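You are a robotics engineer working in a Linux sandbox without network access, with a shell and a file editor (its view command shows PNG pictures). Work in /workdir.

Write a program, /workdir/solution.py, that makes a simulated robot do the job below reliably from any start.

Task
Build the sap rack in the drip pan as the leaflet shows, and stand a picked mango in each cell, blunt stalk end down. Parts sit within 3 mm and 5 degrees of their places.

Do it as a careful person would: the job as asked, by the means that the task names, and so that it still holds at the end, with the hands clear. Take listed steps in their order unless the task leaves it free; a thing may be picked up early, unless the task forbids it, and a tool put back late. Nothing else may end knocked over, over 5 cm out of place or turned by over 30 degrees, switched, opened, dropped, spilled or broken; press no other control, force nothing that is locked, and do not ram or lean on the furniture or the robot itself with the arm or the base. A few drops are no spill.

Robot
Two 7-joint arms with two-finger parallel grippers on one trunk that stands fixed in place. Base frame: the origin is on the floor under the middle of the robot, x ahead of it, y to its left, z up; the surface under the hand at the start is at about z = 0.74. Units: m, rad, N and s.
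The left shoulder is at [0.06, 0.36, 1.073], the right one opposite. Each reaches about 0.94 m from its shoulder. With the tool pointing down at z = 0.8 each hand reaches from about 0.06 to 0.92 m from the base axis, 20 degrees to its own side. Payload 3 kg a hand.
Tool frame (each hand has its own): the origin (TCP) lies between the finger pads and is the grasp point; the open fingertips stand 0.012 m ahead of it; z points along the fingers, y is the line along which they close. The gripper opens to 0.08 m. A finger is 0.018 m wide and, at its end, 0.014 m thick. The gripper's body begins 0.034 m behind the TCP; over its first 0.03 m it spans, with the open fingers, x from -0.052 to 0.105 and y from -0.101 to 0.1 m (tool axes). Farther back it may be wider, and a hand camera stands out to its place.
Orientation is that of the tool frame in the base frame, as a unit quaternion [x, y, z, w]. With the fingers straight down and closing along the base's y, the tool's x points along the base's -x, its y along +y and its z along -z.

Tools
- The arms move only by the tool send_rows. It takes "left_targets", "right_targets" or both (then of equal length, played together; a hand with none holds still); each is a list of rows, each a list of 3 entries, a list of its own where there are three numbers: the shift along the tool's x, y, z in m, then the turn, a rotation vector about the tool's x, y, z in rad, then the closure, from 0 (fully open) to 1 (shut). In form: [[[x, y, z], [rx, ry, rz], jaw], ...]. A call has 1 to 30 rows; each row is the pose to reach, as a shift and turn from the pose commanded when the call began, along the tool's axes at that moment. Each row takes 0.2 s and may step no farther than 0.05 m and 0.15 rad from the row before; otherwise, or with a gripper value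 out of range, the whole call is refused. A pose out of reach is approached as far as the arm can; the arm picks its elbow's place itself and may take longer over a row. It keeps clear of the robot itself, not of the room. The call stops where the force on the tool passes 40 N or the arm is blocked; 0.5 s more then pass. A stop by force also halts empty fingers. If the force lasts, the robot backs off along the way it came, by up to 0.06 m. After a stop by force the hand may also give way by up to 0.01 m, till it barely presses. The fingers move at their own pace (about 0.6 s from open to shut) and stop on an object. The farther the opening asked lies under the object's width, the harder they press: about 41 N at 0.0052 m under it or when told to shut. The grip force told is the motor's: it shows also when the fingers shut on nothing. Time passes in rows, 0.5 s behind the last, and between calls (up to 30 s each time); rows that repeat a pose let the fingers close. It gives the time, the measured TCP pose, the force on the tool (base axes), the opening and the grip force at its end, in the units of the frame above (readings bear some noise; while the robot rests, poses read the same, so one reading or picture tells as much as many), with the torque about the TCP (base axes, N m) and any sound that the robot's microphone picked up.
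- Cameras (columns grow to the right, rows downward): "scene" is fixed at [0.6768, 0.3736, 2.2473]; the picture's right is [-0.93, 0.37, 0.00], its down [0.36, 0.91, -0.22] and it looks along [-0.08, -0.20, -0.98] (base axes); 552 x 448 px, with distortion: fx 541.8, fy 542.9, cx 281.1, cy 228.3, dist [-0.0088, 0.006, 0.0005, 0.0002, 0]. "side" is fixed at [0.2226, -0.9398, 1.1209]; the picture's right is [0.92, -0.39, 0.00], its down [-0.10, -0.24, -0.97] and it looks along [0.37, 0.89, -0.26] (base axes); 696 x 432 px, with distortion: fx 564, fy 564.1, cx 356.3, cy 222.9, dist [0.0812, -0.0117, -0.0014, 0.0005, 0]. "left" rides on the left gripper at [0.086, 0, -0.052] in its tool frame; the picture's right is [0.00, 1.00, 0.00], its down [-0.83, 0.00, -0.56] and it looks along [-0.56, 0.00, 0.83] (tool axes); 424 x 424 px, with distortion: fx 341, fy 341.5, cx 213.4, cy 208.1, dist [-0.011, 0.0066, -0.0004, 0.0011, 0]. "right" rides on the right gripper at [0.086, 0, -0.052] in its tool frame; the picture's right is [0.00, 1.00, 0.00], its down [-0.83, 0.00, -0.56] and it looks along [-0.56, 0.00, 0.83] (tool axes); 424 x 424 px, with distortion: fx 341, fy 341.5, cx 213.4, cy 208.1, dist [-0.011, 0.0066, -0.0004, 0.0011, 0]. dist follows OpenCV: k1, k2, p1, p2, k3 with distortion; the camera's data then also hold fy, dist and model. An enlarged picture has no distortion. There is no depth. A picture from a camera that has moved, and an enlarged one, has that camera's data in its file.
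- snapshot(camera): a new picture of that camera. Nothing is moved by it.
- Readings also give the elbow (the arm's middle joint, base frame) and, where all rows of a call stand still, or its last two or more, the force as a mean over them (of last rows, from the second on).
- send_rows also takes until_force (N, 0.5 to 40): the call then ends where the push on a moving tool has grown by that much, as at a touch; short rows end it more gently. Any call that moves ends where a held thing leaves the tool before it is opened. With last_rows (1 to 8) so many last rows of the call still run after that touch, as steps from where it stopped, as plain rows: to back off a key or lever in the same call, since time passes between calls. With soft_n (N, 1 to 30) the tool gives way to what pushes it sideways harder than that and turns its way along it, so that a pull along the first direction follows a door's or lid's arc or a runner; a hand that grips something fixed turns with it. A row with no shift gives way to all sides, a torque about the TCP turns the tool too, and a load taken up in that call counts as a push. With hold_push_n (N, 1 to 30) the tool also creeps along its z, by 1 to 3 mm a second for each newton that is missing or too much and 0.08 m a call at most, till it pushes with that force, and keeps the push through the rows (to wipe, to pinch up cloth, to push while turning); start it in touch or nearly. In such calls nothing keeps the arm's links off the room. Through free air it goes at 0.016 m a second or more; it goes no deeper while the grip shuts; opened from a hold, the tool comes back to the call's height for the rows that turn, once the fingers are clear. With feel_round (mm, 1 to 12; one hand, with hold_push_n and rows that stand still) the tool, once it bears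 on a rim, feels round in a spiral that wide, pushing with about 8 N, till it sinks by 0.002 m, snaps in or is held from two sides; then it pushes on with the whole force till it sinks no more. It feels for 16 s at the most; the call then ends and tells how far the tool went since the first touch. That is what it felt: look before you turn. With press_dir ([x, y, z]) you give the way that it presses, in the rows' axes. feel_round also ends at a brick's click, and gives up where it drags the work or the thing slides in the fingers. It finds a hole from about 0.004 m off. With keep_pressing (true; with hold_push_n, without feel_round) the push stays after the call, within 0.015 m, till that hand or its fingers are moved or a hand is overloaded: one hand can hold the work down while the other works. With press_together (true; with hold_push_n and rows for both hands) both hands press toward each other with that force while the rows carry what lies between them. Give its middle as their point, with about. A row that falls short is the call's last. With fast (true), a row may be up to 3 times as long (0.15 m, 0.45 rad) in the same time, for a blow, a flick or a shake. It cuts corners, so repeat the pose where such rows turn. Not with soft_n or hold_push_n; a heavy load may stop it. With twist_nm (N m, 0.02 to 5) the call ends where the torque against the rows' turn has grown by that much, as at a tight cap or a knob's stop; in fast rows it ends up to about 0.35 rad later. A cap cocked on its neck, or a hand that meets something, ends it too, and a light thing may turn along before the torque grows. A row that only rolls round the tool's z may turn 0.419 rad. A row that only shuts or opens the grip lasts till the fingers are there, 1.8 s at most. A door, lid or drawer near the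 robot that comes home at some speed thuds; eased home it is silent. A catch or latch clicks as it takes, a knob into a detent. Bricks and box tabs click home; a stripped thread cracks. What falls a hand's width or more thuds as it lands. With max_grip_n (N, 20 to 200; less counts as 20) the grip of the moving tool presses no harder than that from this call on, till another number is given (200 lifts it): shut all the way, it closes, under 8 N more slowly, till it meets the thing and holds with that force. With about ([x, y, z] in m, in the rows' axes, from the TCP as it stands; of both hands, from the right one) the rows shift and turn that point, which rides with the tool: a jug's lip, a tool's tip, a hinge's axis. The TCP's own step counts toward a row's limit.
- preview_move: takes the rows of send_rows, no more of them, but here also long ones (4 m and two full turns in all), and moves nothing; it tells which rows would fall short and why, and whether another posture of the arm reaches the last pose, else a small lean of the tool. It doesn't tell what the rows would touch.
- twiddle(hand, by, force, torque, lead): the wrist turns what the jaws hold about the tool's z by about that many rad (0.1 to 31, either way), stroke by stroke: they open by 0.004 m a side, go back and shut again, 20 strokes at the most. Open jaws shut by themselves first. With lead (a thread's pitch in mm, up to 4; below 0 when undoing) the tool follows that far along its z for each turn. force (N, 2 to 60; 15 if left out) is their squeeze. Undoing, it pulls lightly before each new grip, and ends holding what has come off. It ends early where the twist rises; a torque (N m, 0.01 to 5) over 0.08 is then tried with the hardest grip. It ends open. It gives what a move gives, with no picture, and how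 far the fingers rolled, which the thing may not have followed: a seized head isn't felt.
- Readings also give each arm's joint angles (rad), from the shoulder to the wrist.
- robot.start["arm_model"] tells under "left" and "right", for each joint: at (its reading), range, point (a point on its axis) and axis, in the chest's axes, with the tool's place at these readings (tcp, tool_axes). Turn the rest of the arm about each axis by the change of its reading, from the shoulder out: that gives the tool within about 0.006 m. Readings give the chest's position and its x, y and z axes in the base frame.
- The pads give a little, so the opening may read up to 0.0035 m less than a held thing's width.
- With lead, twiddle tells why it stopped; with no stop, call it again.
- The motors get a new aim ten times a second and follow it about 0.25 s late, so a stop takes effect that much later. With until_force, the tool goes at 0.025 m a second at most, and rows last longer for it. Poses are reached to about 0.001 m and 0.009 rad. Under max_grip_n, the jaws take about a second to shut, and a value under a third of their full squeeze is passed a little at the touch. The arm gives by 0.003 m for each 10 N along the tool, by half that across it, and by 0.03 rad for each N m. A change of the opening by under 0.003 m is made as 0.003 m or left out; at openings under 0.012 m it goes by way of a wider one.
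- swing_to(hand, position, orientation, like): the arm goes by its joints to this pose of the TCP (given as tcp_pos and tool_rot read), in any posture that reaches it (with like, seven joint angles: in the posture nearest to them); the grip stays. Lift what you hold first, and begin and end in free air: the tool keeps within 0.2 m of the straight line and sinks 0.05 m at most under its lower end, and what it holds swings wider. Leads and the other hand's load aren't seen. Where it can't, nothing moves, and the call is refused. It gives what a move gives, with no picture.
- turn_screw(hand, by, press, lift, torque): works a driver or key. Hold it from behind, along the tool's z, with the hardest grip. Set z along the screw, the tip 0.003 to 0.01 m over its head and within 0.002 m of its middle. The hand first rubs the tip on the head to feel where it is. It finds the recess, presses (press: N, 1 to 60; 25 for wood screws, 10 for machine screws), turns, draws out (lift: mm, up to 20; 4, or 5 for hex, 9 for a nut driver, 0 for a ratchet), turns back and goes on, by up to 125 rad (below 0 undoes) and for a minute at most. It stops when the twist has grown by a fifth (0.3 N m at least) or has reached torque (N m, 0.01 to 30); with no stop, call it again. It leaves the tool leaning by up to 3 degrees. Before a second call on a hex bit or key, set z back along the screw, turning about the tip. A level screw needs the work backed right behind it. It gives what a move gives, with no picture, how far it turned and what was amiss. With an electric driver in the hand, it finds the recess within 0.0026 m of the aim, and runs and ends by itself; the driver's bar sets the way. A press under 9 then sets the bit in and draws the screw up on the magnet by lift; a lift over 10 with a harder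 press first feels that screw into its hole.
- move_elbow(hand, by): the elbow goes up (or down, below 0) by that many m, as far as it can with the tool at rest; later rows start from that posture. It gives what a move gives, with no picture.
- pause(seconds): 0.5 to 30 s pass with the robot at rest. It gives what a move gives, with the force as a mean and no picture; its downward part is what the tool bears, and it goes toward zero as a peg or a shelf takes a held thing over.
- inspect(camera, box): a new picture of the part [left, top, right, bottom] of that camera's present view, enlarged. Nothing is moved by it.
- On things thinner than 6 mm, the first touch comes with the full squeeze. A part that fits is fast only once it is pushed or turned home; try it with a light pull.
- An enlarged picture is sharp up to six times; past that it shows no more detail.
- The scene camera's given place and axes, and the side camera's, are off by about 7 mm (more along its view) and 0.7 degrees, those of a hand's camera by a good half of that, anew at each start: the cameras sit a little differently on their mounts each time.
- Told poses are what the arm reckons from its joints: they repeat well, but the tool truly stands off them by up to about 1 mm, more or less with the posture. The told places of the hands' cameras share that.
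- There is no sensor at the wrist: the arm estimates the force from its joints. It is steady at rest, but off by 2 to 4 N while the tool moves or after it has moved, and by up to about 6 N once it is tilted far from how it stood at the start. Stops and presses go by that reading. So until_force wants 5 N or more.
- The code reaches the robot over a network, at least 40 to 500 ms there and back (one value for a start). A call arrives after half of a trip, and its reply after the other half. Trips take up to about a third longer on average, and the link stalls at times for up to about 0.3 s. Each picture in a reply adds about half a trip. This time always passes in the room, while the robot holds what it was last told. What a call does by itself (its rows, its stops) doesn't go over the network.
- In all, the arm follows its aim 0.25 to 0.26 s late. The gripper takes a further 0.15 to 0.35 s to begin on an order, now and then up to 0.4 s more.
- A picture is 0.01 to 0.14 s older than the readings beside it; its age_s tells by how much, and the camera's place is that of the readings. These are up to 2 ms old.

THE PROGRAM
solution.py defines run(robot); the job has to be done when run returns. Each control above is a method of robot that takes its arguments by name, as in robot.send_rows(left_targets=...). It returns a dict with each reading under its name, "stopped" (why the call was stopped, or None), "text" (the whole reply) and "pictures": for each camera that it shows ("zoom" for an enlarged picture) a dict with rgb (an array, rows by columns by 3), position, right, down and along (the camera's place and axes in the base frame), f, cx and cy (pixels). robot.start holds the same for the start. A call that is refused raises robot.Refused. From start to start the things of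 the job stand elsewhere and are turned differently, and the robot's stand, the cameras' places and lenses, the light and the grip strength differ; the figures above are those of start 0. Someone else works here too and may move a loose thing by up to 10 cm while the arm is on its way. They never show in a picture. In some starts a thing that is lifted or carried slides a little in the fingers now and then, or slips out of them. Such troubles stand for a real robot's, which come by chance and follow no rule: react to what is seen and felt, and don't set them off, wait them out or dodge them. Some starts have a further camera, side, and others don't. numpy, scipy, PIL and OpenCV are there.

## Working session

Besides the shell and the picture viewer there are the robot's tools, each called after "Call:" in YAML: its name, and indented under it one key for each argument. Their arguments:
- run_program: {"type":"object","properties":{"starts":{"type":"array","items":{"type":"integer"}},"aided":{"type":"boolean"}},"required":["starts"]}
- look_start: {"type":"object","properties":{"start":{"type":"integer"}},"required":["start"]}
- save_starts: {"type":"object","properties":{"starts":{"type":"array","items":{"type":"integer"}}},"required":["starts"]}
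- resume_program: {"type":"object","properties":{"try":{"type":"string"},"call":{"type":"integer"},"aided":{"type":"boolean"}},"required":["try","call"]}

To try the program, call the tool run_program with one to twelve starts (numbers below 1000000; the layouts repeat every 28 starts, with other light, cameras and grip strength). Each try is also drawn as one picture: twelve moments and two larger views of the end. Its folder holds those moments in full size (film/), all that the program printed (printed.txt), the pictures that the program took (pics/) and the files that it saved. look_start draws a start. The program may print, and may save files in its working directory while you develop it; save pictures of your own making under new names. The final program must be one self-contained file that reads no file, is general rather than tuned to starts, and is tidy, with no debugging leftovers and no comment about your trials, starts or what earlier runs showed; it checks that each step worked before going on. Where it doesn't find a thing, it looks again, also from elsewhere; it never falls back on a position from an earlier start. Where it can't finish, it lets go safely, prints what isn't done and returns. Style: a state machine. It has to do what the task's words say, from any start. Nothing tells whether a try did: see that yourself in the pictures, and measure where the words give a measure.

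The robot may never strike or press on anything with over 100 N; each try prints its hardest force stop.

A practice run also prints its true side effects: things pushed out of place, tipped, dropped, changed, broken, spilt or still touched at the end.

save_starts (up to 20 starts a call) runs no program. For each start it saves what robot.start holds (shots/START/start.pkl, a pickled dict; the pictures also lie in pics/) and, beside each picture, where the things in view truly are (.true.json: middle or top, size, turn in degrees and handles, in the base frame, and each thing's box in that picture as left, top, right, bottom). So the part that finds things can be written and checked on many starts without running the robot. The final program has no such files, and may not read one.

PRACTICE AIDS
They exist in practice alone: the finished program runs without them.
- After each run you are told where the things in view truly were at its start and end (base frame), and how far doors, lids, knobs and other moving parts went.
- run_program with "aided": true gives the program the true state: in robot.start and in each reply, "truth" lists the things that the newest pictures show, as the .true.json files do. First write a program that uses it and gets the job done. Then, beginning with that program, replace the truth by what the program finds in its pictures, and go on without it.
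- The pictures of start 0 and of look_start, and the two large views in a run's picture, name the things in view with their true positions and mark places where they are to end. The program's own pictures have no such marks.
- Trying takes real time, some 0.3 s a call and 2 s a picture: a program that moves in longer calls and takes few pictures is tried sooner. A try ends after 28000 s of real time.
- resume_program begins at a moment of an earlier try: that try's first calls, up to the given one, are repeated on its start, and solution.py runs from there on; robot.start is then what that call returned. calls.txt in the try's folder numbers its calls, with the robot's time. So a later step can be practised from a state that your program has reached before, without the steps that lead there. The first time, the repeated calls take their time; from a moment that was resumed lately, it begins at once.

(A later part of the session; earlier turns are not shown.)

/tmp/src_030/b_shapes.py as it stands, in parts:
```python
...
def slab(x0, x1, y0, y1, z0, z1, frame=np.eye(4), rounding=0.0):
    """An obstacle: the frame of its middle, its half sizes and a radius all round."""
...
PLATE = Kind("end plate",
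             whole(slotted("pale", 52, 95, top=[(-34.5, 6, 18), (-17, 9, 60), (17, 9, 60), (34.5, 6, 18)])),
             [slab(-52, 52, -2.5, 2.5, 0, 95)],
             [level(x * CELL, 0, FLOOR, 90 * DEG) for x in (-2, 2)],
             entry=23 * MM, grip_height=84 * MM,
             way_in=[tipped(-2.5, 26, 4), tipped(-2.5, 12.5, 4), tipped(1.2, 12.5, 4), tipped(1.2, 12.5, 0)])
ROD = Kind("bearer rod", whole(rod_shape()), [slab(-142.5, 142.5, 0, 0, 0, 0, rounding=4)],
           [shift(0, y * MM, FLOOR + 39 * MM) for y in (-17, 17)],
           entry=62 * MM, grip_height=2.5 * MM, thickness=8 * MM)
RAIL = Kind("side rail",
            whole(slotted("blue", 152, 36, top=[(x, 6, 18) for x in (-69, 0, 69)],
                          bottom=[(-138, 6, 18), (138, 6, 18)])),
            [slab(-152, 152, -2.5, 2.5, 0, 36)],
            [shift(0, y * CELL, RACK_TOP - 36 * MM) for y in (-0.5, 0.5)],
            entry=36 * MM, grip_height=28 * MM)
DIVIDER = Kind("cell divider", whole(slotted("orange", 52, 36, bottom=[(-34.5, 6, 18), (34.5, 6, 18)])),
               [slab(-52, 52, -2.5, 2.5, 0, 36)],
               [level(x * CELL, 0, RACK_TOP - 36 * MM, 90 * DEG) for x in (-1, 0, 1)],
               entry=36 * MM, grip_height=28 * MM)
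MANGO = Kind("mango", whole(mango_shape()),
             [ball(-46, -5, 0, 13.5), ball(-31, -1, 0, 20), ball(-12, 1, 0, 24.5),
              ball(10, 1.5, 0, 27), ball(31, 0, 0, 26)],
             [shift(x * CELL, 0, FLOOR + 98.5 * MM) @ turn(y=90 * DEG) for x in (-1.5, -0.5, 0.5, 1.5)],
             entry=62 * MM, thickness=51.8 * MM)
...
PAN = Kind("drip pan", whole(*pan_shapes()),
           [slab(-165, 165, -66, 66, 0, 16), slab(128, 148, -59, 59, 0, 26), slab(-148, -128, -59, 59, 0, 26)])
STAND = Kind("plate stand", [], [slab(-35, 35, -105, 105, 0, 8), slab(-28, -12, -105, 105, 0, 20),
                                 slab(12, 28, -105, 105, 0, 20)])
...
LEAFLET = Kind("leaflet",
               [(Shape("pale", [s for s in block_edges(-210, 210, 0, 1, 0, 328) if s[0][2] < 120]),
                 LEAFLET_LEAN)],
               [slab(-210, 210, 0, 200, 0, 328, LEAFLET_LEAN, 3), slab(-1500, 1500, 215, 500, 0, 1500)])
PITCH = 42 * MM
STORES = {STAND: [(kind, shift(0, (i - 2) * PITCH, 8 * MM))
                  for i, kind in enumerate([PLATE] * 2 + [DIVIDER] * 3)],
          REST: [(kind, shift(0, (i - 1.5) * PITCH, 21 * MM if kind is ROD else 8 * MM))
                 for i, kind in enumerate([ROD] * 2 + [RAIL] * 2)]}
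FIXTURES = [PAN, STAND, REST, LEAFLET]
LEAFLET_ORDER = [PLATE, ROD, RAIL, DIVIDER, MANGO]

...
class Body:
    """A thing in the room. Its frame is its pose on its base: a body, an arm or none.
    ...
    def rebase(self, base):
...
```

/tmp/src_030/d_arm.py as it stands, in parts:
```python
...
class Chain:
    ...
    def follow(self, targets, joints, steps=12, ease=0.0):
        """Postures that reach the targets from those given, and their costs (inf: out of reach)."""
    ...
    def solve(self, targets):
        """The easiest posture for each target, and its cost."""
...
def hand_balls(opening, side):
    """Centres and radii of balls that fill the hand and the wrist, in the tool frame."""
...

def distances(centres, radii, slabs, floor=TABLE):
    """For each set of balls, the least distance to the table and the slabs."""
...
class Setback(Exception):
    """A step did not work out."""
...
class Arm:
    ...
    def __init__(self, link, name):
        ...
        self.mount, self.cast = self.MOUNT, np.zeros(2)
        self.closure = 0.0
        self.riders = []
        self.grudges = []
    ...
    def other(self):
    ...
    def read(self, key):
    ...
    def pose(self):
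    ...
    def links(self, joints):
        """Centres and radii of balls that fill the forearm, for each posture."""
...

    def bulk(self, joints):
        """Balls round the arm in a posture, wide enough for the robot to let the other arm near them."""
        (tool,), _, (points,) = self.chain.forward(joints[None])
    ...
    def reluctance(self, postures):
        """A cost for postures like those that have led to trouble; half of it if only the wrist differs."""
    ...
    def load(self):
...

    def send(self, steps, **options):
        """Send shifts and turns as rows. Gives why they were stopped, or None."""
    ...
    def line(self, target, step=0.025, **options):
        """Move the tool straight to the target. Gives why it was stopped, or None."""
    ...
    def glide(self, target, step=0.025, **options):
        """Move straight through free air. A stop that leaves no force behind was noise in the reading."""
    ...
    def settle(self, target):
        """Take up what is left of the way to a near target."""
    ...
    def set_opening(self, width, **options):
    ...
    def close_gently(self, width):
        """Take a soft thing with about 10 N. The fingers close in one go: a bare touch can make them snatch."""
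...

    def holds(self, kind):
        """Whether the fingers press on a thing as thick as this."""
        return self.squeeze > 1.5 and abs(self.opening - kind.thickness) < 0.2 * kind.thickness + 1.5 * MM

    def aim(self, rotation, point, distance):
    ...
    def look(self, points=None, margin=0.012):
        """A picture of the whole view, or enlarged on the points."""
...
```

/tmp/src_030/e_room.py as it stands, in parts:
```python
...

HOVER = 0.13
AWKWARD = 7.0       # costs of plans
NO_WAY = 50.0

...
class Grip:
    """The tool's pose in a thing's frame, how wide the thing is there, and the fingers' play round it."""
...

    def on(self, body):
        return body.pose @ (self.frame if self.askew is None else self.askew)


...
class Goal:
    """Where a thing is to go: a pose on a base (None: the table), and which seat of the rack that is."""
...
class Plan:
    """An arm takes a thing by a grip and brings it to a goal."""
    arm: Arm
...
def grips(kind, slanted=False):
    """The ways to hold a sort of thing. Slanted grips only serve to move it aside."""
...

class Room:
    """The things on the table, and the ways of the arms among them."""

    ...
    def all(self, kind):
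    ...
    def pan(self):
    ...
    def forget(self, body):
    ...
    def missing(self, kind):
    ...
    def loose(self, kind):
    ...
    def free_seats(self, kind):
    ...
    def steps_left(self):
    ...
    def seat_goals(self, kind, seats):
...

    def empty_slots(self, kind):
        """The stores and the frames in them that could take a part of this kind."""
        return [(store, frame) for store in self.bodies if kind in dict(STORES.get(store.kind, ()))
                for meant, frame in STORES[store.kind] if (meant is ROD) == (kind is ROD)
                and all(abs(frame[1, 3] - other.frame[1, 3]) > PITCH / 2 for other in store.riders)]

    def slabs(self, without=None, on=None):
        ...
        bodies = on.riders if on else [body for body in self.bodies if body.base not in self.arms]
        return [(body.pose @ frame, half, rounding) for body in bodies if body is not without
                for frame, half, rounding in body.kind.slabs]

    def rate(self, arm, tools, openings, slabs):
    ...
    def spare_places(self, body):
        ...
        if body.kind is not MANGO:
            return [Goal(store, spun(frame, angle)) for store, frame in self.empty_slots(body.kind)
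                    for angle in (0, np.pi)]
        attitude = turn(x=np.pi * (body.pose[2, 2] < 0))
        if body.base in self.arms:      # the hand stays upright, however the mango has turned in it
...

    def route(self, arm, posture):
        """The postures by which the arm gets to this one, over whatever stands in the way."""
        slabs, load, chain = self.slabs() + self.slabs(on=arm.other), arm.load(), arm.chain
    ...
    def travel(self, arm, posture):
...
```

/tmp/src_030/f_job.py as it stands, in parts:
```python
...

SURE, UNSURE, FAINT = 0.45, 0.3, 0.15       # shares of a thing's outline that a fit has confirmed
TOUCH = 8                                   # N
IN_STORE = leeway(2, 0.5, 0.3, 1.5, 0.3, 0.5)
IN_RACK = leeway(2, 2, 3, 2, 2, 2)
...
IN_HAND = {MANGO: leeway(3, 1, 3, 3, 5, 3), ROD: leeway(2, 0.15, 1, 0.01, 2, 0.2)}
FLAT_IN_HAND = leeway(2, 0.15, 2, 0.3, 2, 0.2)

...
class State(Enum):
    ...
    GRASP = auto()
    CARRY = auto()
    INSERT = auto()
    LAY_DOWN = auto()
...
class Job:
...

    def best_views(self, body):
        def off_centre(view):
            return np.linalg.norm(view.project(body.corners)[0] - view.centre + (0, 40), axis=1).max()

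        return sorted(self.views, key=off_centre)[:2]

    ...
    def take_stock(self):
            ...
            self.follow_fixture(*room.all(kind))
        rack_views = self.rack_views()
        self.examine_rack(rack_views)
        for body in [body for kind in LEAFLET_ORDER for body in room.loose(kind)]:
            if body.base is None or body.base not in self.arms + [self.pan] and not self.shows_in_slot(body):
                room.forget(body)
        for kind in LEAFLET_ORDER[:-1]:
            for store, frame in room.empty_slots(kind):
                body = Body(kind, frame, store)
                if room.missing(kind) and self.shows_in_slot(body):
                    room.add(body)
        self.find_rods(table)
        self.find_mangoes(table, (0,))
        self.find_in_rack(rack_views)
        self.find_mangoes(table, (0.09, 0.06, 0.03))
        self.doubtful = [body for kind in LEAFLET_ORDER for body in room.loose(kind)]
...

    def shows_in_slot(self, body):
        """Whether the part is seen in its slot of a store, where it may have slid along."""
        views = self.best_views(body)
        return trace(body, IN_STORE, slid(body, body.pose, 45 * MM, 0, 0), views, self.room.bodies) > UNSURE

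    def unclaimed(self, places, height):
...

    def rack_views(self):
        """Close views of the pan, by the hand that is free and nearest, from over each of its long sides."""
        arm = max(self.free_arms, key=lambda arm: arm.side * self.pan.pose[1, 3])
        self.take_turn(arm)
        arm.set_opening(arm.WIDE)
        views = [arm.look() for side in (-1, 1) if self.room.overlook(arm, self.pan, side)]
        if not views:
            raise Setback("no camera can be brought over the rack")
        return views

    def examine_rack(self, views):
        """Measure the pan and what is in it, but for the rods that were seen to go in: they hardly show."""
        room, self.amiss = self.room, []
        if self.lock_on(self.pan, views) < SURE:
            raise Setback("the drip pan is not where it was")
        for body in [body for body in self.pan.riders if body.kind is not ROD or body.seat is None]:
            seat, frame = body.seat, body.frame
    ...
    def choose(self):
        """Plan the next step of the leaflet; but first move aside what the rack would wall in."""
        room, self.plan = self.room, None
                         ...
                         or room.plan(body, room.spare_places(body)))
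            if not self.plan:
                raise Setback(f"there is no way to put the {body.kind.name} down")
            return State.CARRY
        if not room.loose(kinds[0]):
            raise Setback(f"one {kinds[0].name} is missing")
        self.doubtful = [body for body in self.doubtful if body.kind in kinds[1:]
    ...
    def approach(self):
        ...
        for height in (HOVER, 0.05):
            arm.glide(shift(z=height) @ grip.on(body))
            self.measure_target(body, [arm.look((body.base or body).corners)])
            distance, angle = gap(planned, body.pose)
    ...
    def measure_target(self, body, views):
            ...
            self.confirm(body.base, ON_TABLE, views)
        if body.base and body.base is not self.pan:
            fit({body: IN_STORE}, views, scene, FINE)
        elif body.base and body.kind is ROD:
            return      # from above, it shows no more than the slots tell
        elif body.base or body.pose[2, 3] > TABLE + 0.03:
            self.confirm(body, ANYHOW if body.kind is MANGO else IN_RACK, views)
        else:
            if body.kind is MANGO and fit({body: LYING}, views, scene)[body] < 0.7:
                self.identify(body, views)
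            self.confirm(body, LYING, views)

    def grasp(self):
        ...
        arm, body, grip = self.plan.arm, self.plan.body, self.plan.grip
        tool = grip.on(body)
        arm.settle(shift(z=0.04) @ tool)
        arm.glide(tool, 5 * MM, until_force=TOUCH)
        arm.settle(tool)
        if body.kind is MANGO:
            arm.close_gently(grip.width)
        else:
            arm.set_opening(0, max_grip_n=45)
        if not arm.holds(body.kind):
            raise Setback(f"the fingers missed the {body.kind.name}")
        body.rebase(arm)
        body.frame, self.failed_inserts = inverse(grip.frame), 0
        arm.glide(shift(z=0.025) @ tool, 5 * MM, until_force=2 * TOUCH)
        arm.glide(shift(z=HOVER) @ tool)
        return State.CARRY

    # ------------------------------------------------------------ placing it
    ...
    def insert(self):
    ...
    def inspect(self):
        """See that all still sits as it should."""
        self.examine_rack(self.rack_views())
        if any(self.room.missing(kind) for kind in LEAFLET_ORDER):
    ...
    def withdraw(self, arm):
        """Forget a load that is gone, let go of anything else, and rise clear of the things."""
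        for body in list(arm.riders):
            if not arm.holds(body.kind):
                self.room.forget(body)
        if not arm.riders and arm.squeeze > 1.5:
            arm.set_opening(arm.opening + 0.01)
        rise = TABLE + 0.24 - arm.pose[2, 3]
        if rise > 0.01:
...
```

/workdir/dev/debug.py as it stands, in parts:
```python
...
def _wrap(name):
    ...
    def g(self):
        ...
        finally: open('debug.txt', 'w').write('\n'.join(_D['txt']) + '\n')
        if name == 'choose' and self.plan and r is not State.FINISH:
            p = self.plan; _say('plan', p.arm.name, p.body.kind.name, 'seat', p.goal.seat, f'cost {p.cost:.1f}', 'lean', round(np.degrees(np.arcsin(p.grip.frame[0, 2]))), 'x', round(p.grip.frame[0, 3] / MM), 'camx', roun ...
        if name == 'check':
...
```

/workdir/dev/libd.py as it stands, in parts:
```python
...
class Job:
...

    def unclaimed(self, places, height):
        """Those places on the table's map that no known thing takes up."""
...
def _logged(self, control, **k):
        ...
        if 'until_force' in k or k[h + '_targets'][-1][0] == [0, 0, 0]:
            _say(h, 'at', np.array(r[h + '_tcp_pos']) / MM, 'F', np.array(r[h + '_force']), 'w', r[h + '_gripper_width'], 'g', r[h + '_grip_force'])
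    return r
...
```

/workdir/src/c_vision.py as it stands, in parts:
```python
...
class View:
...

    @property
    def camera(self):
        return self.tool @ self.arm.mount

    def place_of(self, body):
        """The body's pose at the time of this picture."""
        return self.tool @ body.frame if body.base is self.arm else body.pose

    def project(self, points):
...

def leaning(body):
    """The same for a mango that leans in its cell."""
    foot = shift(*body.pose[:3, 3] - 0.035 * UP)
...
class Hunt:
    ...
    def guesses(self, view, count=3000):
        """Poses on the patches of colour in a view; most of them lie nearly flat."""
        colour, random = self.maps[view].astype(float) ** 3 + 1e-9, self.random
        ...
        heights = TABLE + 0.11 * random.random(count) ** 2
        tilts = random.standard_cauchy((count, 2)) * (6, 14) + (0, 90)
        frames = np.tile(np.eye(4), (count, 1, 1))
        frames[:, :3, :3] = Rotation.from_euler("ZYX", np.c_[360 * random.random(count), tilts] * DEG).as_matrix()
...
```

```bash
cd /workdir/dev; python3 - <<'E'
from ed import *
sub('b_shapes.py',
('''           [slab(-165, 165, -66, 66, 0, 16), slab(128, 148, -59, 59, 0, 26), slab(-148, -128, -59, 59, 0, 26)])
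''','''           [slab(-165, 165, -66, 66, 0, 3.5), slab(-165, 165, -66, -63, 0, 16), slab(-165, 165, 63, 66, 0, 16),
            slab(128, 165, -63, 63, 0, 26), slab(-165, -128, -63, 63, 0, 26)])
'''),
('''LEAFLET_ORDER = [''','''FLAT_PARTS = [PLATE, RAIL, DIVIDER]
LEAFLET_ORDER = ['''))
sub('c_vision.py',
('''def leaning(body):
''','''def rocked(body):
    """The same for a part that may have slid along its slot in a store, and lean in it."""
    foot = body.pose @ shift(z=6 * MM)
    frames = [foot @ turn(x=a) @ inverse(foot) @ body.pose for a in span(10 * DEG, 2.5 * DEG)]
    return (frames, *slid(body, foot, 45 * MM, 0, 0)[1:])


def leaning(body):
'''))
sub('d_arm.py',
('''def distances(centres''','''def between(first, second):
    """For each pair of postures, the least distance between two sets of balls (centres, radii)."""
    apart = np.linalg.norm(first[0][..., None, :] - second[0][..., None, :, :], axis=-1)
    return (apart - first[1][:, None] - second[1]).min(axis=(-2, -1))


def distances(centres'''),
('''        self.closure = 0.0
''','''        self.closure = self.load_width = 0.0
'''),
('''    def holds(self, kind):
        """Whether the fingers press on a thing as thick as this."""
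        return self.squeeze > 1.5 and abs(self.opening - kind.thickness) < 0.2 * kind.thickness + 1.5 * MM
''','''    def take(self, body, grip):
        """Close the fingers on a thing, which then rides with the hand."""
        self.load_width = grip.width
        if body.kind is MANGO:
            self.close_gently(grip.width)
        else:
            self.set_opening(0, max_grip_n=45)
        if not self.holds:
            raise Setback(f"the fingers missed the {body.kind.name}")
        body.rebase(self)
        body.frame = inverse(grip.frame)

    @property
    def holds(self):
        """Whether the fingers press on something as wide as what they took."""
        return self.squeeze > 1.5 and abs(self.opening - self.load_width) < 0.2 * self.load_width + 1.5 * MM
'''),
('''    def bulk(self, joints):
''','''    def bulk(self, joints):
'''),
('''    def send(self, steps''','''    def send(self, steps'''))
sub('e_room.py',
('''HOVER = 0.13
''','''HOVER = 0.13
MEETING_PLACE = shift(0.48, 0, TABLE + 0.32)
'''),
('''    def on(self, body):
        return body.pose @ (self.frame if self.askew is None else self.askew)
''','''    def on(self, body, height=0.0):
        """The tool's pose on the thing, or drawn up so far from it without scraping a flat part's sides."""
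        if self.askew is not None:
            return shift(z=height) @ body.pose @ self.askew
        tool = body.pose @ self.frame
        return shift(*height * unit(UP - tool[2, 1] * tool[:3, 1])) @ tool
'''),
('''    """An arm takes a thing by a grip and brings it to a goal."""''','''    """An arm takes a thing by a grip and brings it to a goal, if it has one."""'''),
('''class Room:
''','''@cache
def edge_grips(kind):
    """The ways to take a part that lies flat, off its middle and with the fingertips short of its lower face.

    An end plate is too wide for the hand, so one finger's corner goes into a deep slot.
    """
    stances = {PLATE: [(17, -45), (17, 45)], DIVIDER: [(40, 0), (49, 20), (20, 0), (29, 20)],
               RAIL: [(x, lean) for x in (52, 88, 35, 110) for lean in (0, 20)]}[kind]
    width, short = (35 * MM, 1.3 * MM) if kind is PLATE else (36 * MM, 0.8 * MM)
    return [Grip(turn(z=face) @ shift(side * x * MM, short - kind.thickness / 2, width / 2) @ turn(x=-90 * DEG)
                 @ turn(y=side * lean * DEG) @ shift(-np.sign(side * lean) * 9 * MM, 0, 12.2 * MM) @ POINT_DOWN
                 @ turn(z=flip), width, 10 * MM, rank / 2)
            for (rank, (x, lean)), side, face, flip in product(enumerate(stances), (-1, 1), *[(0, np.pi)] * 2)]


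class Room:
'''),
('''        return [(store, frame) for store in self.bodies if kind in dict(STORES.get(store.kind, ()))
                for meant, frame in STORES[store.kind] if (meant is ROD) == (kind is ROD)
                and all(abs(frame[1, 3] - other.frame[1, 3]) > PITCH / 2 for other in store.riders)]
''','''        store = self.store_of(kind)
        slabs = self.slabs(without=store)
        return [frame for meant, frame in STORES[store.kind] if (meant is ROD) == (kind is ROD)
                and distances(apply(store.pose @ frame, kind.balls[:, :3]), 0, slabs) > 6 * MM]
'''),
('''    def empty_slots(self, kind):
        """The stores and the frames in them that could take a part of this kind."""
''','''    def store_of(self, kind):
        return next(body for body in self.bodies if kind in dict(STORES.get(body.kind, ())))

    def empty_slots(self, kind):
        """The frames in its store that could take a part of this kind."""
'''),
('''            return [Goal(store, spun(frame, angle)) for store, frame in self.empty_slots(body.kind)
                    for angle in (0, np.pi)]
''','''            return [Goal(self.store_of(body.kind), spun(frame, angle)) for frame in self.empty_slots(body.kind)
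                    for angle in (0, np.pi)]
'''),
('''    def route(self, arm, posture):
''','''    def rescue(self, body):
        """Plan to take a fallen part: by its faces to its seat or its store or, failing that, by its edges."""
        due = self.free_seats(body.kind) if body.kind is self.steps_left()[0] else []
        plan = self.plan(body, self.seat_goals(body.kind, due)) or self.plan(body, self.spare_places(body))
        ways, plans = edge_grips(body.kind), []
        for arm in self.arms:
            costs, postures = self.rate(arm, [way.on(body, 2.5 * MM) for way in ways],
                                        [way.width + way.play for way in ways], self.slabs(without=body))
            plans += [Plan(arm, body, way, None, posture, None, cost + way.cost)
                      for way, posture, cost in zip(ways, postures, costs) if np.isfinite(cost)]
        return plan or min(plans, key=lambda plan: plan.cost, default=None)

    def second_grip(self, body):
        """The best grip for the free hand on a held part, clear of the hand that holds it."""
        giver, ways = body.base, grips(body.kind, slanted=True)
        held, free = hand_balls(giver.opening + 0.01, giver.side), hand_balls(0.025, -giver.side)
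        rooms = np.array([between((apply(inverse(body.frame), held[:, :3]), held[:, 3]),
                                  (np.array([apply(way.frame @ shift(z=-back), free[:, :3])
                                             for back in (0, 0.02, 0.05)]), free[:, 3])).min() for way in ways])
        costs = [way.cost for way in ways] + 8 * ramp(rooms, 0.02, 0.005) + np.where(rooms > 0.005, 0, np.inf)
        if not np.isfinite(costs.min()):
            raise Setback(f"the other hand has no room to take the {body.kind.name}")
        return ways[costs.argmin()]

    def meet(self, body, grip):
        """Bring a held part into free air, and the other hand up to it, ready to take it by this grip."""
        giver, taker = body.base, body.base.other
        places = np.array([MEETING_PLACE @ turn(z=yaw) @ turn(y=pitch) @ turn(x=roll) for yaw, pitch, roll
                           in grid(range(0, 360, 30), (-30, 0, 30), (-75, -45, -15, 15, 45, 75)) * DEG])
        giving, costs = giver.chain.solve(places @ inverse(body.frame))
        taking, near_cost = taker.chain.solve(places @ grip.frame)
        waiting, far_cost = taker.chain.follow(places @ grip.frame @ shift(z=-HOVER), taking)
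        costs += np.maximum(near_cost, far_cost) + giver.reluctance(giving) + taker.reluctance(waiting)
        for i in [i for i in np.argsort(costs) if np.isfinite(costs[i])]:
            postures = giving[i:i + 1], np.array([taking[i], waiting[i]])
            balls = giver.balls(postures[0], giver.opening, giver.load()), taker.balls(postures[1], taker.opening)
            if min(*between(balls[0], taker.links(postures[1])), *between(balls[1], giver.links(postures[0])),
                   *distances(*balls[0], self.slabs()), *distances(*balls[1], self.slabs())) > 0.05:
                self.travel(giver, giving[i])
                self.travel(taker, waiting[i])
                return
        raise Setback(f"the hands can't meet to pass the {body.kind.name}")

    def route(self, arm, posture):
'''))
sub('f_job.py',
('''FLAT_IN_HAND = ''','''BY_ITS_EDGES = leeway(2, 2, 2, 3, 2, 5)
FLAT_IN_HAND = '''),
('''    CARRY = auto()
''','''    HAND_OVER = auto()
    CARRY = auto()
'''),
('''    def best_views(self, body):
''','''    def best_views(self, body, count=2):
'''),
('''key=off_centre)[:2]''','''key=off_centre)[:count]'''),
('''        rack_views = self.rack_views()
''','''        rack_views = self.close_views(self.pan)
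'''),
('''            if body.base is None or body.base not in self.arms + [self.pan] and not self.shows_in_slot(body):
                room.forget(body)
        for kind in LEAFLET_ORDER[:-1]:
            for store, frame in room.empty_slots(kind):
                body = Body(kind, frame, store)
                if room.missing(kind) and self.shows_in_slot(body):
                    room.add(body)
        self.find_rods(table)
        self.find_mangoes(table, (0,))
        self.find_in_rack(rack_views)
''','''            if body.base is None or (body.base not in self.arms + [self.pan]
                                     and self.find_in_slot(body, self.best_views(body)) < SURE):
                room.forget(body)
        self.find_mangoes(table, (0,))
        self.find_in_rack(rack_views)
        for kind in filter(room.missing, LEAFLET_ORDER[:-1]):
            self.find_parts(kind, rack_views + self.close_views(room.store_of(kind)))
        self.find_rods(table)
'''),
('''    def shows_in_slot(self, body):
        """Whether the part is seen in its slot of a store, where it may have slid along."""
        views = self.best_views(body)
        return trace(body, IN_STORE, slid(body, body.pose, 45 * MM, 0, 0), views, self.room.bodies) > UNSURE
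''','''    def find_in_slot(self, body, views):
        """Measure a part in its slot of a store, and give the share."""
        places = slid(body, body.pose, 45 * MM, 0, 0) if body.kind is ROD else rocked(body)
        return trace(body, IN_STORE, places, views, self.room.bodies)

    def find_parts(self, kind, close_views):
        """Find missing parts in the slots of their store or, with more proof, wherever they have fallen."""
        room = self.room
        while room.missing(kind):
            slotted_parts = [Body(kind, frame, room.store_of(kind)) for frame in room.empty_slots(kind)]
            merits = {body: self.find_in_slot(body, close_views[-2:]) - UNSURE for body in slotted_parts}
            for frame in Hunt(kind, self.views + close_views, room.all(kind)).best(5) if kind in FLAT_PARTS else ():
                body = Body(kind, frame)
                share = fit({body: ANYHOW}, self.best_views(body) + close_views, room.bodies)[body]
                body.frame = shift(z=max(TABLE - body.corners[:, 2].min(), 0)) @ body.frame
                if distances(body.corners.mean(axis=0)[None], 0, room.all(LEAFLET)[0].slabs, floor=0) > 0.01:
                    merits[body] = share - CERTAIN
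            body = max(merits, key=merits.get, default=None)
            if body is None or merits[body] < 0:
                return
            room.add(body)
'''),
('''SURE, UNSURE, FAINT = 0.45, 0.3, 0.15       # shares of a thing's outline that a fit has confirmed
TOUCH = 8                                   # N
''','''CERTAIN, SURE, UNSURE, FAINT = 0.55, 0.45, 0.3, 0.15    # shares of a thing's outline that a fit has confirmed
TOUCH = 8                                               # N
'''),
('''    def rack_views(self):
        """Close views of the pan, by the hand that is free and nearest, from over each of its long sides."""
        arm = max(self.free_arms, key=lambda arm: arm.side * self.pan.pose[1, 3])
        self.take_turn(arm)
        arm.set_opening(arm.WIDE)
        views = [arm.look() for side in (-1, 1) if self.room.overlook(arm, self.pan, side)]
        if not views:
            raise Setback("no camera can be brought over the rack")
        return views

    def examine_rack(self, views):
        """Measure the pan and what is in it, but for the rods that were seen to go in: they hardly show."""
        room, self.amiss = self.room, []
        if self.lock_on(self.pan, views) < SURE:
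            raise Setback("the drip pan is not where it was")
''','''    def close_views(self, body):
        """Views of the pan or a store from over each of its two sides, by the hand that is free and nearest."""
        arm = max(self.free_arms, key=lambda arm: arm.side * body.pose[1, 3])
        self.take_turn(arm)
        arm.set_opening(arm.WIDE)
        return [arm.look() for side in (-1, 1) if self.room.overlook(arm, body, side)]

    def examine_rack(self, views):
        """Measure the pan and what is in it, but for the rods that were seen to go in: they hardly show."""
        room, self.amiss = self.room, []
        if not views or self.lock_on(self.pan, views) < SURE:
            raise Setback("the drip pan is not seen where it was")
'''),
('''self.examine_rack(self.rack_views())''','''self.examine_rack(self.close_views(self.pan))'''),
('''            if not self.plan:
                raise Setback(f"there is no way to put the {body.kind.name} down")
            return State.CARRY
        if not room.loose(kinds[0]):
''','''            if not self.plan and body.kind not in FLAT_PARTS:
                raise Setback(f"there is no way to put the {body.kind.name} down")
            return State.CARRY if self.plan else State.HAND_OVER
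        fallen = sorted((body for kind in FLAT_PARTS for body in room.all(kind) if body.base is None),
                        key=lambda body: -body.corners[:, 2].mean())
        self.plan = next(filter(None, map(room.rescue, fallen)), None)
        if self.plan:
            return State.APPROACH
        if not room.loose(kinds[0]):
'''),
('''        """Plan the next step of the leaflet; but first move aside what the rack would wall in."""''',
 '''        """Plan the next step of the leaflet; but first deal with what is held, has fallen or would be walled in."""'''),
('''            arm.glide(shift(z=height) @ grip.on(body))
''','''            arm.glide(grip.on(body, height))
'''),
('''        if body.base and body.base is not self.pan:
            fit({body: IN_STORE}, views, scene, FINE)
        elif body.base and body.kind is ROD:
            return      # from above, it shows no more than the slots tell
''','''        if body.base and body.kind is ROD:
            if body.base is not self.pan:   # in the rack, it shows no more from above than the slots tell
                fit({body: IN_STORE}, views, scene, FINE)
        elif body.base and body.base is not self.pan:
            if self.find_in_slot(body, views) < CERTAIN:
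                raise Setback(f"the {body.kind.name} is not in its slot")
        elif body.kind in FLAT_PARTS:
            self.confirm(body, IN_RACK if body.base else ANYHOW, views)
'''),
('''        elif body.base or body.pose[2, 3] > TABLE + 0.03:
            self.confirm(body, ANYHOW if body.kind is MANGO else IN_RACK, views)
''','''        elif body.base or body.pose[2, 3] > TABLE + 0.03:
            self.confirm(body, ANYHOW, views)
'''),
('''        tool = grip.on(body)
        arm.settle(shift(z=0.04) @ tool)
        arm.glide(tool, 5 * MM, until_force=TOUCH)
        arm.settle(tool)
        if body.kind is MANGO:
            arm.close_gently(grip.width)
        else:
            arm.set_opening(0, max_grip_n=45)
        if not arm.holds(body.kind):
            raise Setback(f"the fingers missed the {body.kind.name}")
        body.rebase(arm)
        body.frame, self.failed_inserts = inverse(grip.frame), 0
        arm.glide(shift(z=0.025) @ tool, 5 * MM, until_force=2 * TOUCH)
        arm.glide(shift(z=HOVER) @ tool)
        return State.CARRY
''','''        tool, lifted, near, high = (grip.on(body, height) for height in (0, 0.025, 0.04, HOVER))
        arm.settle(near)
        arm.glide(tool, 5 * MM, until_force=TOUCH)
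        arm.settle(tool)
        arm.take(body, grip)
        self.failed_inserts = 0
        arm.glide(lifted, 5 * MM, until_force=2 * TOUCH)
        arm.glide(high)
        return State.CARRY if self.plan.goal else State.HAND_OVER

    def hand_over(self):
        """Pass a part that can't be put anywhere as it is held to the other hand, which takes it by its faces."""
        (body,) = [body for arm in self.arms for body in arm.riders]
        giver, taker, grip = body.base, body.base.other, self.room.second_grip(body)
        self.take_turn(giver)
        taker.set_opening(grip.width + 2 * grip.play)
        self.room.meet(body, grip)
        for back in (HOVER, 0.05):
            taker.glide(grip.on(body) @ shift(z=-back), 0.01)
            places = slid(body, giver.pose, 10 * MM, 5 * MM, 30 * DEG)
            if not giver.holds or trace(body, BY_ITS_EDGES, places, [taker.look()], self.room.bodies) < UNSURE:
                raise Setback(f"the {body.kind.name} is not seen in the {giver.name} hand")
        taker.settle(grip.on(body) @ shift(z=-0.03))
        taker.glide(grip.on(body), 5 * MM, until_force=TOUCH)
        taker.take(body, grip)
        self.failed_inserts = 0
        self.withdraw(giver)
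        return State.CHOOSE
'''),
('''        if not arm.holds(body.kind):
            raise Setback(f"the {body.kind.name} has slipped''','''        if not arm.holds:
            raise Setback(f"the {body.kind.name} has slipped'''),
('''        """Forget a load that is gone, let go of anything else, and rise clear of the things."""
        for body in list(arm.riders):
            if not arm.holds(body.kind):
                self.room.forget(body)
        if not arm.riders and arm.squeeze > 1.5:
            arm.set_opening(arm.opening + 0.01)
''','''        """Forget a load that is gone, let go of anything else, and get clear of the other hand and the things."""
        if arm.riders and not arm.holds:
            self.room.forget(*arm.riders)
        if not arm.riders and arm.squeeze > 1.5:
            arm.set_opening(arm.opening + 0.01)
        if not arm.riders and gap(arm.pose, arm.other.pose)[0] < 1.2 * HOVER:
            arm.line(arm.pose @ shift(z=-HOVER), 0.01, until_force=2 * TOUCH)
'''))
sub('b_shapes.py',
('''    @property
    def corners(self):
        return np.concatenate([apply(body.pose, body.kind.corners) for body in [self] + self.riders])
''','''    @property
    def corners(self):
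        return np.concatenate([apply(body.pose, body.kind.corners) for body in [self] + self.riders])

    @property
    def slabs(self):
        return [(self.pose @ frame, half, rounding) for frame, half, rounding in self.kind.slabs]
'''))
sub('e_room.py',
('''        return [(body.pose @ frame, half, rounding) for body in bodies if body is not without
                for frame, half, rounding in body.kind.slabs]
''','''        return [piece for body in bodies if body is not without for piece in body.slabs]
'''))
E
cd ..; grep -n "between" src/e_room.py | head; python3 - <<'E'
s=open('/workdir/dev/debug.py').read()
s=s.replace("        if name == 'choose' and self.plan and r is not State.FINISH:\n","        if name == 'choose' and self.plan and not self.plan.goal:\n            p = self.plan; _say('NOTE rescue', p.arm.name, p.body.kind.name, f'cost {p.cost:.1f}')\n        elif name == 'choose' and self.plan and r is not State.FINISH:\n")
open('/workdir/dev/debug.py','w').write(s)
E
./build.sh debug
```

```text
57:    """The tool's pose with the fingers on both sides of a mango, and the mango's width between them."""
61:    between = skin[(abs(skin[:, ::2] - (0, MM)) < (9 * MM, 8 * MM)).all(axis=1), 1]
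62:    return frame @ shift(y=(between.min() + between.max()) / 2), np.ptp(between)
303:        rooms = np.array([between((apply(inverse(body.frame), held[:, :3]), held[:, 3]),
323:            if min(*between(balls[0], taker.links(postures[1])), *between(balls[1], giver.links(postures[0])),
```

```bash
cd /workdir/dev; python3 - <<'E'
from ed import *
sub('d_arm.py',('def between(first','def clearance(first'))
sub('e_room.py',
('''        rooms = np.array([between((apply(inverse(body.frame), held[:, :3]), held[:, 3]),
                                  (np.array([apply(way.frame @ shift(z=-back), free[:, :3])
                                             for back in (0, 0.02, 0.05)]), free[:, 3])).min() for way in ways])
''','''        rooms = np.array([min(clearance((apply(body.frame @ way.frame @ shift(z=-back), free[:, :3]), free[:, 3]),
                                        (held[:, :3], held[:, 3])) for back in (0, 0.02, 0.05)) for way in ways])
'''),
('*between(balls[0], taker.links(postures[1])), *between(balls[1]','*clearance(balls[0], taker.links(postures[1])), *clearance(balls[1]'))
sub('f_job.py',
('''            slotted_parts = [Body(kind, frame, room.store_of(kind)) for frame in room.empty_slots(kind)]
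            merits = {body: self.find_in_slot(body, close_views[-2:]) - UNSURE for body in slotted_parts}
''','''            stored = [Body(kind, frame, room.store_of(kind)) for frame in room.empty_slots(kind)]
            merits = {body: self.find_in_slot(body, self.best_views(body) + close_views) - UNSURE for body in stored}
'''))
E
cd ..; ./build.sh debug; cat > dev/s4.py <<'E'
import sys,time; sys.path.insert(0,'/workdir/dev')
from rep import *
for s in map(int,sys.argv[1:]):
    run=f'033_start{s}'
    out,sv,n=pickle.load(open(f'runs/{run}/strays.pkl','rb'))
    job,free,_,B=refit(run,n); room=job.room
    job.views=views=[job.view(i) for i in sv]
    for kind in (PLATE,RAIL,DIVIDER):
        t0=time.time(); known=list(room.bodies)
        job.find_parts(kind,[])
        for b in room.all(kind):
            if b in known: continue
            print(s,kind.name,'slot' if b.base else 'STRAY',np.round(b.corners.mean(0)*1e3).astype(int),f'yaw {heading(b.pose)/DEG:.0f} tilt {np.degrees(np.arccos(b.pose[2,2])):.0f} {time.time()-t0:.0f}s')
        if room.missing(kind): print(s,kind.name,'MISSING')
    for b in [b for k in FLAT_PARTS for b in room.all(k) if b.base is None]:
        p=room.rescue(b)
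        print('   ',b.kind.name,np.round(b.corners.mean(0)*1e3).astype(int),p and (p.arm.name,round(p.cost,1),p.goal and ('seat',p.goal.seat),round(p.grip.frame[0,3]/MM)))
E
python3 dev/s4.py 1 3 5 > /tmp/o1 2>&1 & python3 dev/s4.py 7 9 12 > /tmp/o2 2>&1; wait; cat /tmp/o1 /tmp/o2
cat > dev/s5.py <<'E'
import sys,time; sys.path.insert(0,'/workdir/dev')
from feas import *
job,r=world(0); room=job.room; room.bodies.append(Body(LEAFLET,level(0.82,0.03,TABLE,-np.pi/2)))
room.travel=lambda arm,q: got.append(q)
for kind in FLAT_PARTS:
    for arm in job.arms:
        o=[]
        for way in edge_grips(kind):
            b=Body(kind,inverse(way.frame),arm); arm.riders=[b]
            arm.link.readings=dict(r.start,**{arm.name+'_gripper_width':way.width})
            try:
                g=room.second_grip(b); t=f"{g.frame[0,3]/MM:.0f}/{np.degrees(np.arccos(-g.frame[2,2])):.0f}"
                if len(o)%8<2: got=[]; room.meet(b,g); t+='+'
            except Setback as e: t='NO' if 'room' in str(e) else 'NOMEET'
            o.append(f"{way.frame[0,3]/MM:.0f}{'c' if way.frame[0,0]*way.frame[0,3]>0 else 'b'}:{t}")
            arm.riders=[]
        print(kind.name,arm.name,*o[:32])
E
python3 dev/s5.py
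```

```text
1 end plate STRAY [ 576 -246  769] yaw -7 tilt 91 5s
1 end plate STRAY [ 518 -402  779] yaw 161 tilt 71 5s
1 side rail slot [768 334 767] yaw -74 tilt 1 9s
1 side rail STRAY [795 162 764] yaw -66 tilt 72 9s
1 cell divider STRAY [ 560 -281  762] yaw -19 tilt 94 2s
    end plate [ 576 -246  769] ('right', np.float64(0.2), None, -15)
    end plate [ 518 -402  779] ('right', np.float64(3.4), None, 15)
    side rail [795 162 764] None
    cell divider [ 560 -281  762] None
3 end plate STRAY [ 369 -301  764] yaw 144 tilt 92 5s
3 end plate STRAY [509  72 747] yaw -121 tilt 90 5s
3 side rail STRAY [558 235 773] yaw 117 tilt 12 7s
3 side rail MISSING
    end plate [ 369 -301  764] ('right', np.float64(0.2), None, 15)
    end plate [509  72 747] None
    side rail [558 235 773] ('left', np.float64(0.2), ('seat', None), 0)
5 end plate STRAY [ 542 -246  755] yaw 64 tilt 105 6s
5 end plate STRAY [523  56 748] yaw -84 tilt 90 6s
5 side rail STRAY [656 395 744] yaw 101 tilt 91 7s
5 side rail MISSING
    end plate [ 542 -246  755] ('left', np.float64(0.9), None, -15)
    end plate [523  56 748] None
    side rail [656 395 744] ('left', np.float64(0.5), None, -52)
7 end plate STRAY [ 468 -323  775] yaw 152 tilt 72 7s
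7 end plate STRAY [619 106 760] yaw -80 tilt 104 7s
7 side rail STRAY [526 212 767] yaw -89 tilt 83 7s
7 side rail STRAY [609 344 743] yaw 98 tilt 90 7s
    end plate [ 468 -323  775] None
    end plate [619 106 760] ('left', np.float64(1.2), None, -19)
    side rail [526 212 767] ('left', np.float64(0.1), None, 52)
    side rail [609 344 743] ('left', np.float64(0.5), None, 52)
9 end plate STRAY [638 -31 757] yaw 39 tilt 108 7s
9 end plate slot [ 575 -315  796] yaw -1 tilt 4 7s
9 side rail STRAY [757 219 767] yaw 101 tilt 78 7s
9 side rail STRAY [797 353 763] yaw -85 tilt 98 7s
    end plate [638 -31 757] ('left', np.float64(0.8), None, -15)
    side rail [757 219 767] ('left', np.float64(0.4), None, -52)
    side rail [797 353 763] None
12 end plate STRAY [582 -44 760] yaw 172 tilt 105 7s
12 end plate STRAY [ 490 -374  798] yaw -149 tilt 13 7s
12 side rail STRAY [624 176 769] yaw 80 tilt 90 7s
12 side rail MISSING
    end plate [582 -44 760] ('right', np.float64(1.0), None, -15)
    end plate [ 490 -374  798] ('right', np.float64(1.2), ('seat', 0), 0)
    side rail [624 176 769] ('left', np.float64(0.1), None, 52)
end plate right -15c:-44/12+ -15b:-44/12+ 15c:44/12 15b:44/12 15b:44/12 15c:44/12 -15b:-44/12 -15c:-44/12 -19c:0/0+ -19b:0/0+ 19c:0/0 19b:0/0 19b:0/0 19c:0/0 -19b:0/0 -19c:0/0
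end plate left -15c:-44/12+ -15b:-44/12+ 15c:44/12 15b:44/12 15b:44/12 15c:44/12 -15b:-44/12 -15c:-44/12 -19c:0/0+ -19b:0/0+ 19c:0/0 19b:0/0 19b:0/0 19c:0/0 -19b:0/0 -19c:0/0
side rail right -52c:44/24+ -52b:0/12+ 52c:-44/24 52b:0/12 52b:0/12 52c:0/12 -52b:0/12 -52c:0/12 -48c:0/0+ -48b:0/0+ 48c:0/0 48b:0/0 48b:0/0 48c:0/0 -48b:0/0 -48c:0/0 -88c:20/12+ -88b:0/0+ 88c:-20/12 88b:0/0 88b:-20/12 88c:0/12 -88b:20/12 -88c:0/12 -84c:0/0+ -84b:0/0+ 84c:0/0 84b:0/0 84b:0/12 84c:0/12 -84b:0/12 -84c:0/12
side rail left -52c:0/12+ -52b:0/12+ 52c:0/12 52b:0/12 52b:0/12 52c:-44/24 -52b:0/12 -52c:44/24 -48c:0/0+ -48b:0/0+ 48c:0/0 48b:0/0 48b:0/0 48c:0/0 -48b:0/0 -48c:0/0 -88c:0/12+ -88b:20/12+ 88c:0/12 88b:-20/12 88b:0/0 88c:-20/12 -88b:0/0 -88c:20/12 -84c:0/12+ -84b:0/12+ 84c:0/12 84b:0/12 84b:0/0 84c:0/0 -84b:0/0 -84c:0/0
cell divider right -40c:44/36+ -40b:20/12+ 40c:-44/36 40b:-20/12 40b:-20/12 40c:-20/12 -40b:20/12 -40c:20/12 -45c:0/0+ -45b:0/0+ 45c:0/0 45b:0/0 45b:0/0 45c:0/0 -45b:0/0 -45c:0/0 -20c:44/60+ -20b:44/12+ 20c:-44/60 20b:-44/12 20b:-44/12 20c:-44/12 -20b:44/12 -20c:44/12 -25c:20/12+ -25b:20/12+ 25c:-20/12 25b:-20/12 25b:-44/12 25c:-44/12 -25b:44/12 -25c:44/12
cell divider left -40c:20/12+ -40b:20/12+ 40c:-20/12 40b:-20/12 40b:-20/12 40c:-44/36 -40b:20/12 -40c:44/36 -45c:0/0+ -45b:0/0+ 45c:0/0 45b:0/0 45b:0/0 45c:0/0 -45b:0/0 -45c:0/0 -20c:44/12+ -20b:44/12+ 20c:-44/12 20b:-44/12 20b:-44/12 20c:-44/60 -20b:44/12 -20c:44/60 -25c:44/12+ -25b:44/12+ 25c:-44/12 25b:-44/12 25b:-20/12 25c:-20/12 -25b:20/12 -25c:20/12
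```

```bash
cd /workdir/dev; python3 - <<'E'
from ed import *
sub('c_vision.py',
('''        """Poses on the patches of colour in a view; most of them lie nearly flat."""''','''        """Poses on the patches of colour in a view; most of them lie nearly flat or stand nearly upright."""'''),
('''        tilts = random.standard_cauchy((count, 2)) * (6, 14) + (0, 90)
''','''        tilts = random.standard_cauchy((count, 2)) * (6, 12) + np.outer(random.random(count) < 0.6, (0, 90))
'''))
between('e_room.py','''    stances = {PLATE: [(17, -45)''','''class Room:''','''    if kind is PLATE:
        stances = [(17 + 3.7 * np.cos(2 * lean * DEG) * np.sign(lean), lean, 3.7 * abs(np.sin(2 * lean * DEG)))
                   for lean in (45, -45, 32, -32)]
    elif kind is RAIL:
        stances = [(x, lean, 4.2) for x in (52, 88, 35, 110) for lean in (20, 0)]
    else:
        stances = [(49, 20, 4.2), (40, 0, 4.2), (29, 20, 4.2), (20, 0, 4.2)]
    width = (35 if kind is PLATE else 36) * MM
    return [Grip(turn(z=face) @ shift(side * x * MM, (2.5 - depth) * MM, width / 2) @ turn(x=-90 * DEG)
                 @ turn(y=side * lean * DEG) @ shift(-np.sign(side * lean) * 9 * MM, 0, 12.2 * MM) @ POINT_DOWN
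                 @ turn(z=flip), width, 10 * MM, rank / 2)
            for (rank, (x, lean, depth)), side, face, flip in product(enumerate(stances), (-1, 1), *[(0, np.pi)] * 2)]


''')
between('f_job.py','''        """Find missing parts in the slots''','''    def unclaimed''','''        """Find missing parts in the slots of their store or, with more proof, wherever they have fallen."""
        room, leaflet = self.room, self.room.all(LEAFLET)[0]
        while room.missing(kind):
            found = []
            for frame in room.empty_slots(kind):
                body = Body(kind, frame, room.store_of(kind))
                share = self.find_in_slot(body, self.best_views(body) + close_views)
                if share > SURE:
                    found.append((share + 0.1, body))
            for frame in Hunt(kind, self.views + close_views, room.all(kind)).best(5) if kind in FLAT_PARTS else ():
                body = Body(kind, frame)
                share = fit({body: ANYHOW}, self.best_views(body) + close_views, room.bodies)[body]
                body.frame = shift(z=max(TABLE - body.corners[:, 2].min(), 0)) @ body.frame
                if share > CERTAIN and distances(body.corners.mean(axis=0)[None], 0, leaflet.slabs, floor=0) > 0.01:
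                    found.append((share, body))
            if not found:
                return
            room.add(max(found, key=lambda result: result[0])[1])

''')
E
cd ..; cat > dev/sab.py <<'E'


# ---- practice only: drop parts on purpose
_S = dict(todo=None)
_carry0 = Job.carry
def _carry(self):
    arm, body, plan = self.plan.arm, self.plan.body, self.plan
    if _S['todo'] is None:
        st = arm.link.robot.start
        _S['rng'] = rng = np.random.default_rng(int(abs(st['left_tcp_pos'][0] + st['right_tcp_pos'][1]) * 1e4) + int(st['pictures']['left']['rgb'].sum()) + SAB_SEED)
        _S['todo'] = {k: [int(rng.integers(len(k.seats))), rng.choice(SAB_MODES)] for k in SAB_KINDS}
    t, rng = _S['todo'].get(body.kind), _S['rng']
    if t and plan.goal.seat is not None and len(body.kind.seats) - len(self.room.free_seats(body.kind)) == t[0]:
        del _S['todo'][body.kind]
        _say('NOTE SABOTAGE', body.kind.name, t[1])
        if t[1] == 'store':
            arm.glide(shift(z=-rng.uniform(0, 0.07)) @ arm.pose @ shift(y=rng.uniform(-7, 7) * MM))
        else:
            self.take_turn(arm)
            stops = self.room.route(arm, plan.over_goal)
            if t[1] == 'way':
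                q = np.array([arm.joints] + stops); f = rng.uniform(0.25, 0.85) * (len(q) - 1); i = int(f)
                stops = stops[:i] + [q[i] + (q[i + 1] - q[i]) * (f - i)]
            for q in stops: arm.swing(q)
            if t[1] == 'goal': arm.glide(shift(z=-rng.uniform(0, 0.05)) @ arm.pose @ shift(y=rng.uniform(-4, 4) * MM))
        c = arm.closure
        arm.set_opening(arm.opening + 0.016); arm.set_opening(arm.WIDE * (1 - c))
        T = [t for t in arm.link.robot.snapshot(camera='scene').get('truth', []) if t['name'].split()[-1] == body.kind.name.split()[-1]]
        _say('NOTE lies', [(np.round(np.array(t['centre']) / MM).astype(int).tolist(), t['tilt']) for t in T])
    return _carry0(self)
Job.carry = _carry
E
./build.sh debug; (cat dev/libd.py dev/sab.py; echo "SAB_KINDS=[PLATE,RAIL,DIVIDER]; SAB_MODES=['store','way','way','goal']; SAB_SEED=0") > solution.py; python3 dev/s4.py 1 7 9 2>&1 | cut -c1-150
```

```text
1 end plate STRAY [ 576 -246  768] yaw -7 tilt 91 6s
1 end plate STRAY [ 518 -402  779] yaw 161 tilt 71 6s
1 side rail STRAY [795 162 764] yaw 114 tilt 72 7s
1 side rail STRAY [763 333 783] yaw -74 tilt 0 7s
1 cell divider STRAY [ 560 -281  762] yaw -19 tilt 89 2s
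    end plate [ 576 -246  768] ('right', np.float64(0.3), None, 19)
    end plate [ 518 -402  779] ('right', np.float64(3.4), None, -19)
    side rail [795 162 764] ('left', np.float64(7.1), None, 31)
    side rail [763 333 783] ('left', np.float64(0.4), ('seat', None), 0)
    cell divider [ 560 -281  762] None
7 end plate STRAY [ 468 -323  775] yaw 152 tilt 72 6s
7 end plate STRAY [619 106 760] yaw -80 tilt 104 6s
7 side rail STRAY [526 212 767] yaw 91 tilt 83 6s
7 side rail STRAY [609 344 743] yaw 98 tilt 90 6s
    end plate [ 468 -323  775] None
    end plate [619 106 760] ('left', np.float64(0.7), None, -19)
    side rail [526 212 767] ('left', np.float64(0.1), None, -48)
    side rail [609 344 743] ('left', np.float64(0.2), None, -48)
9 end plate STRAY [638 -31 757] yaw 39 tilt 108 6s
9 end plate slot [ 575 -315  796] yaw -1 tilt 4 6s
9 side rail STRAY [757 220 767] yaw -79 tilt 78 6s
9 side rail STRAY [797 353 762] yaw -85 tilt 100 6s
    end plate [638 -31 757] ('left', np.float64(1.3), None, -15)
    side rail [757 220 767] ('left', np.float64(0.9), None, 52)
    side rail [797 353 762] None
```

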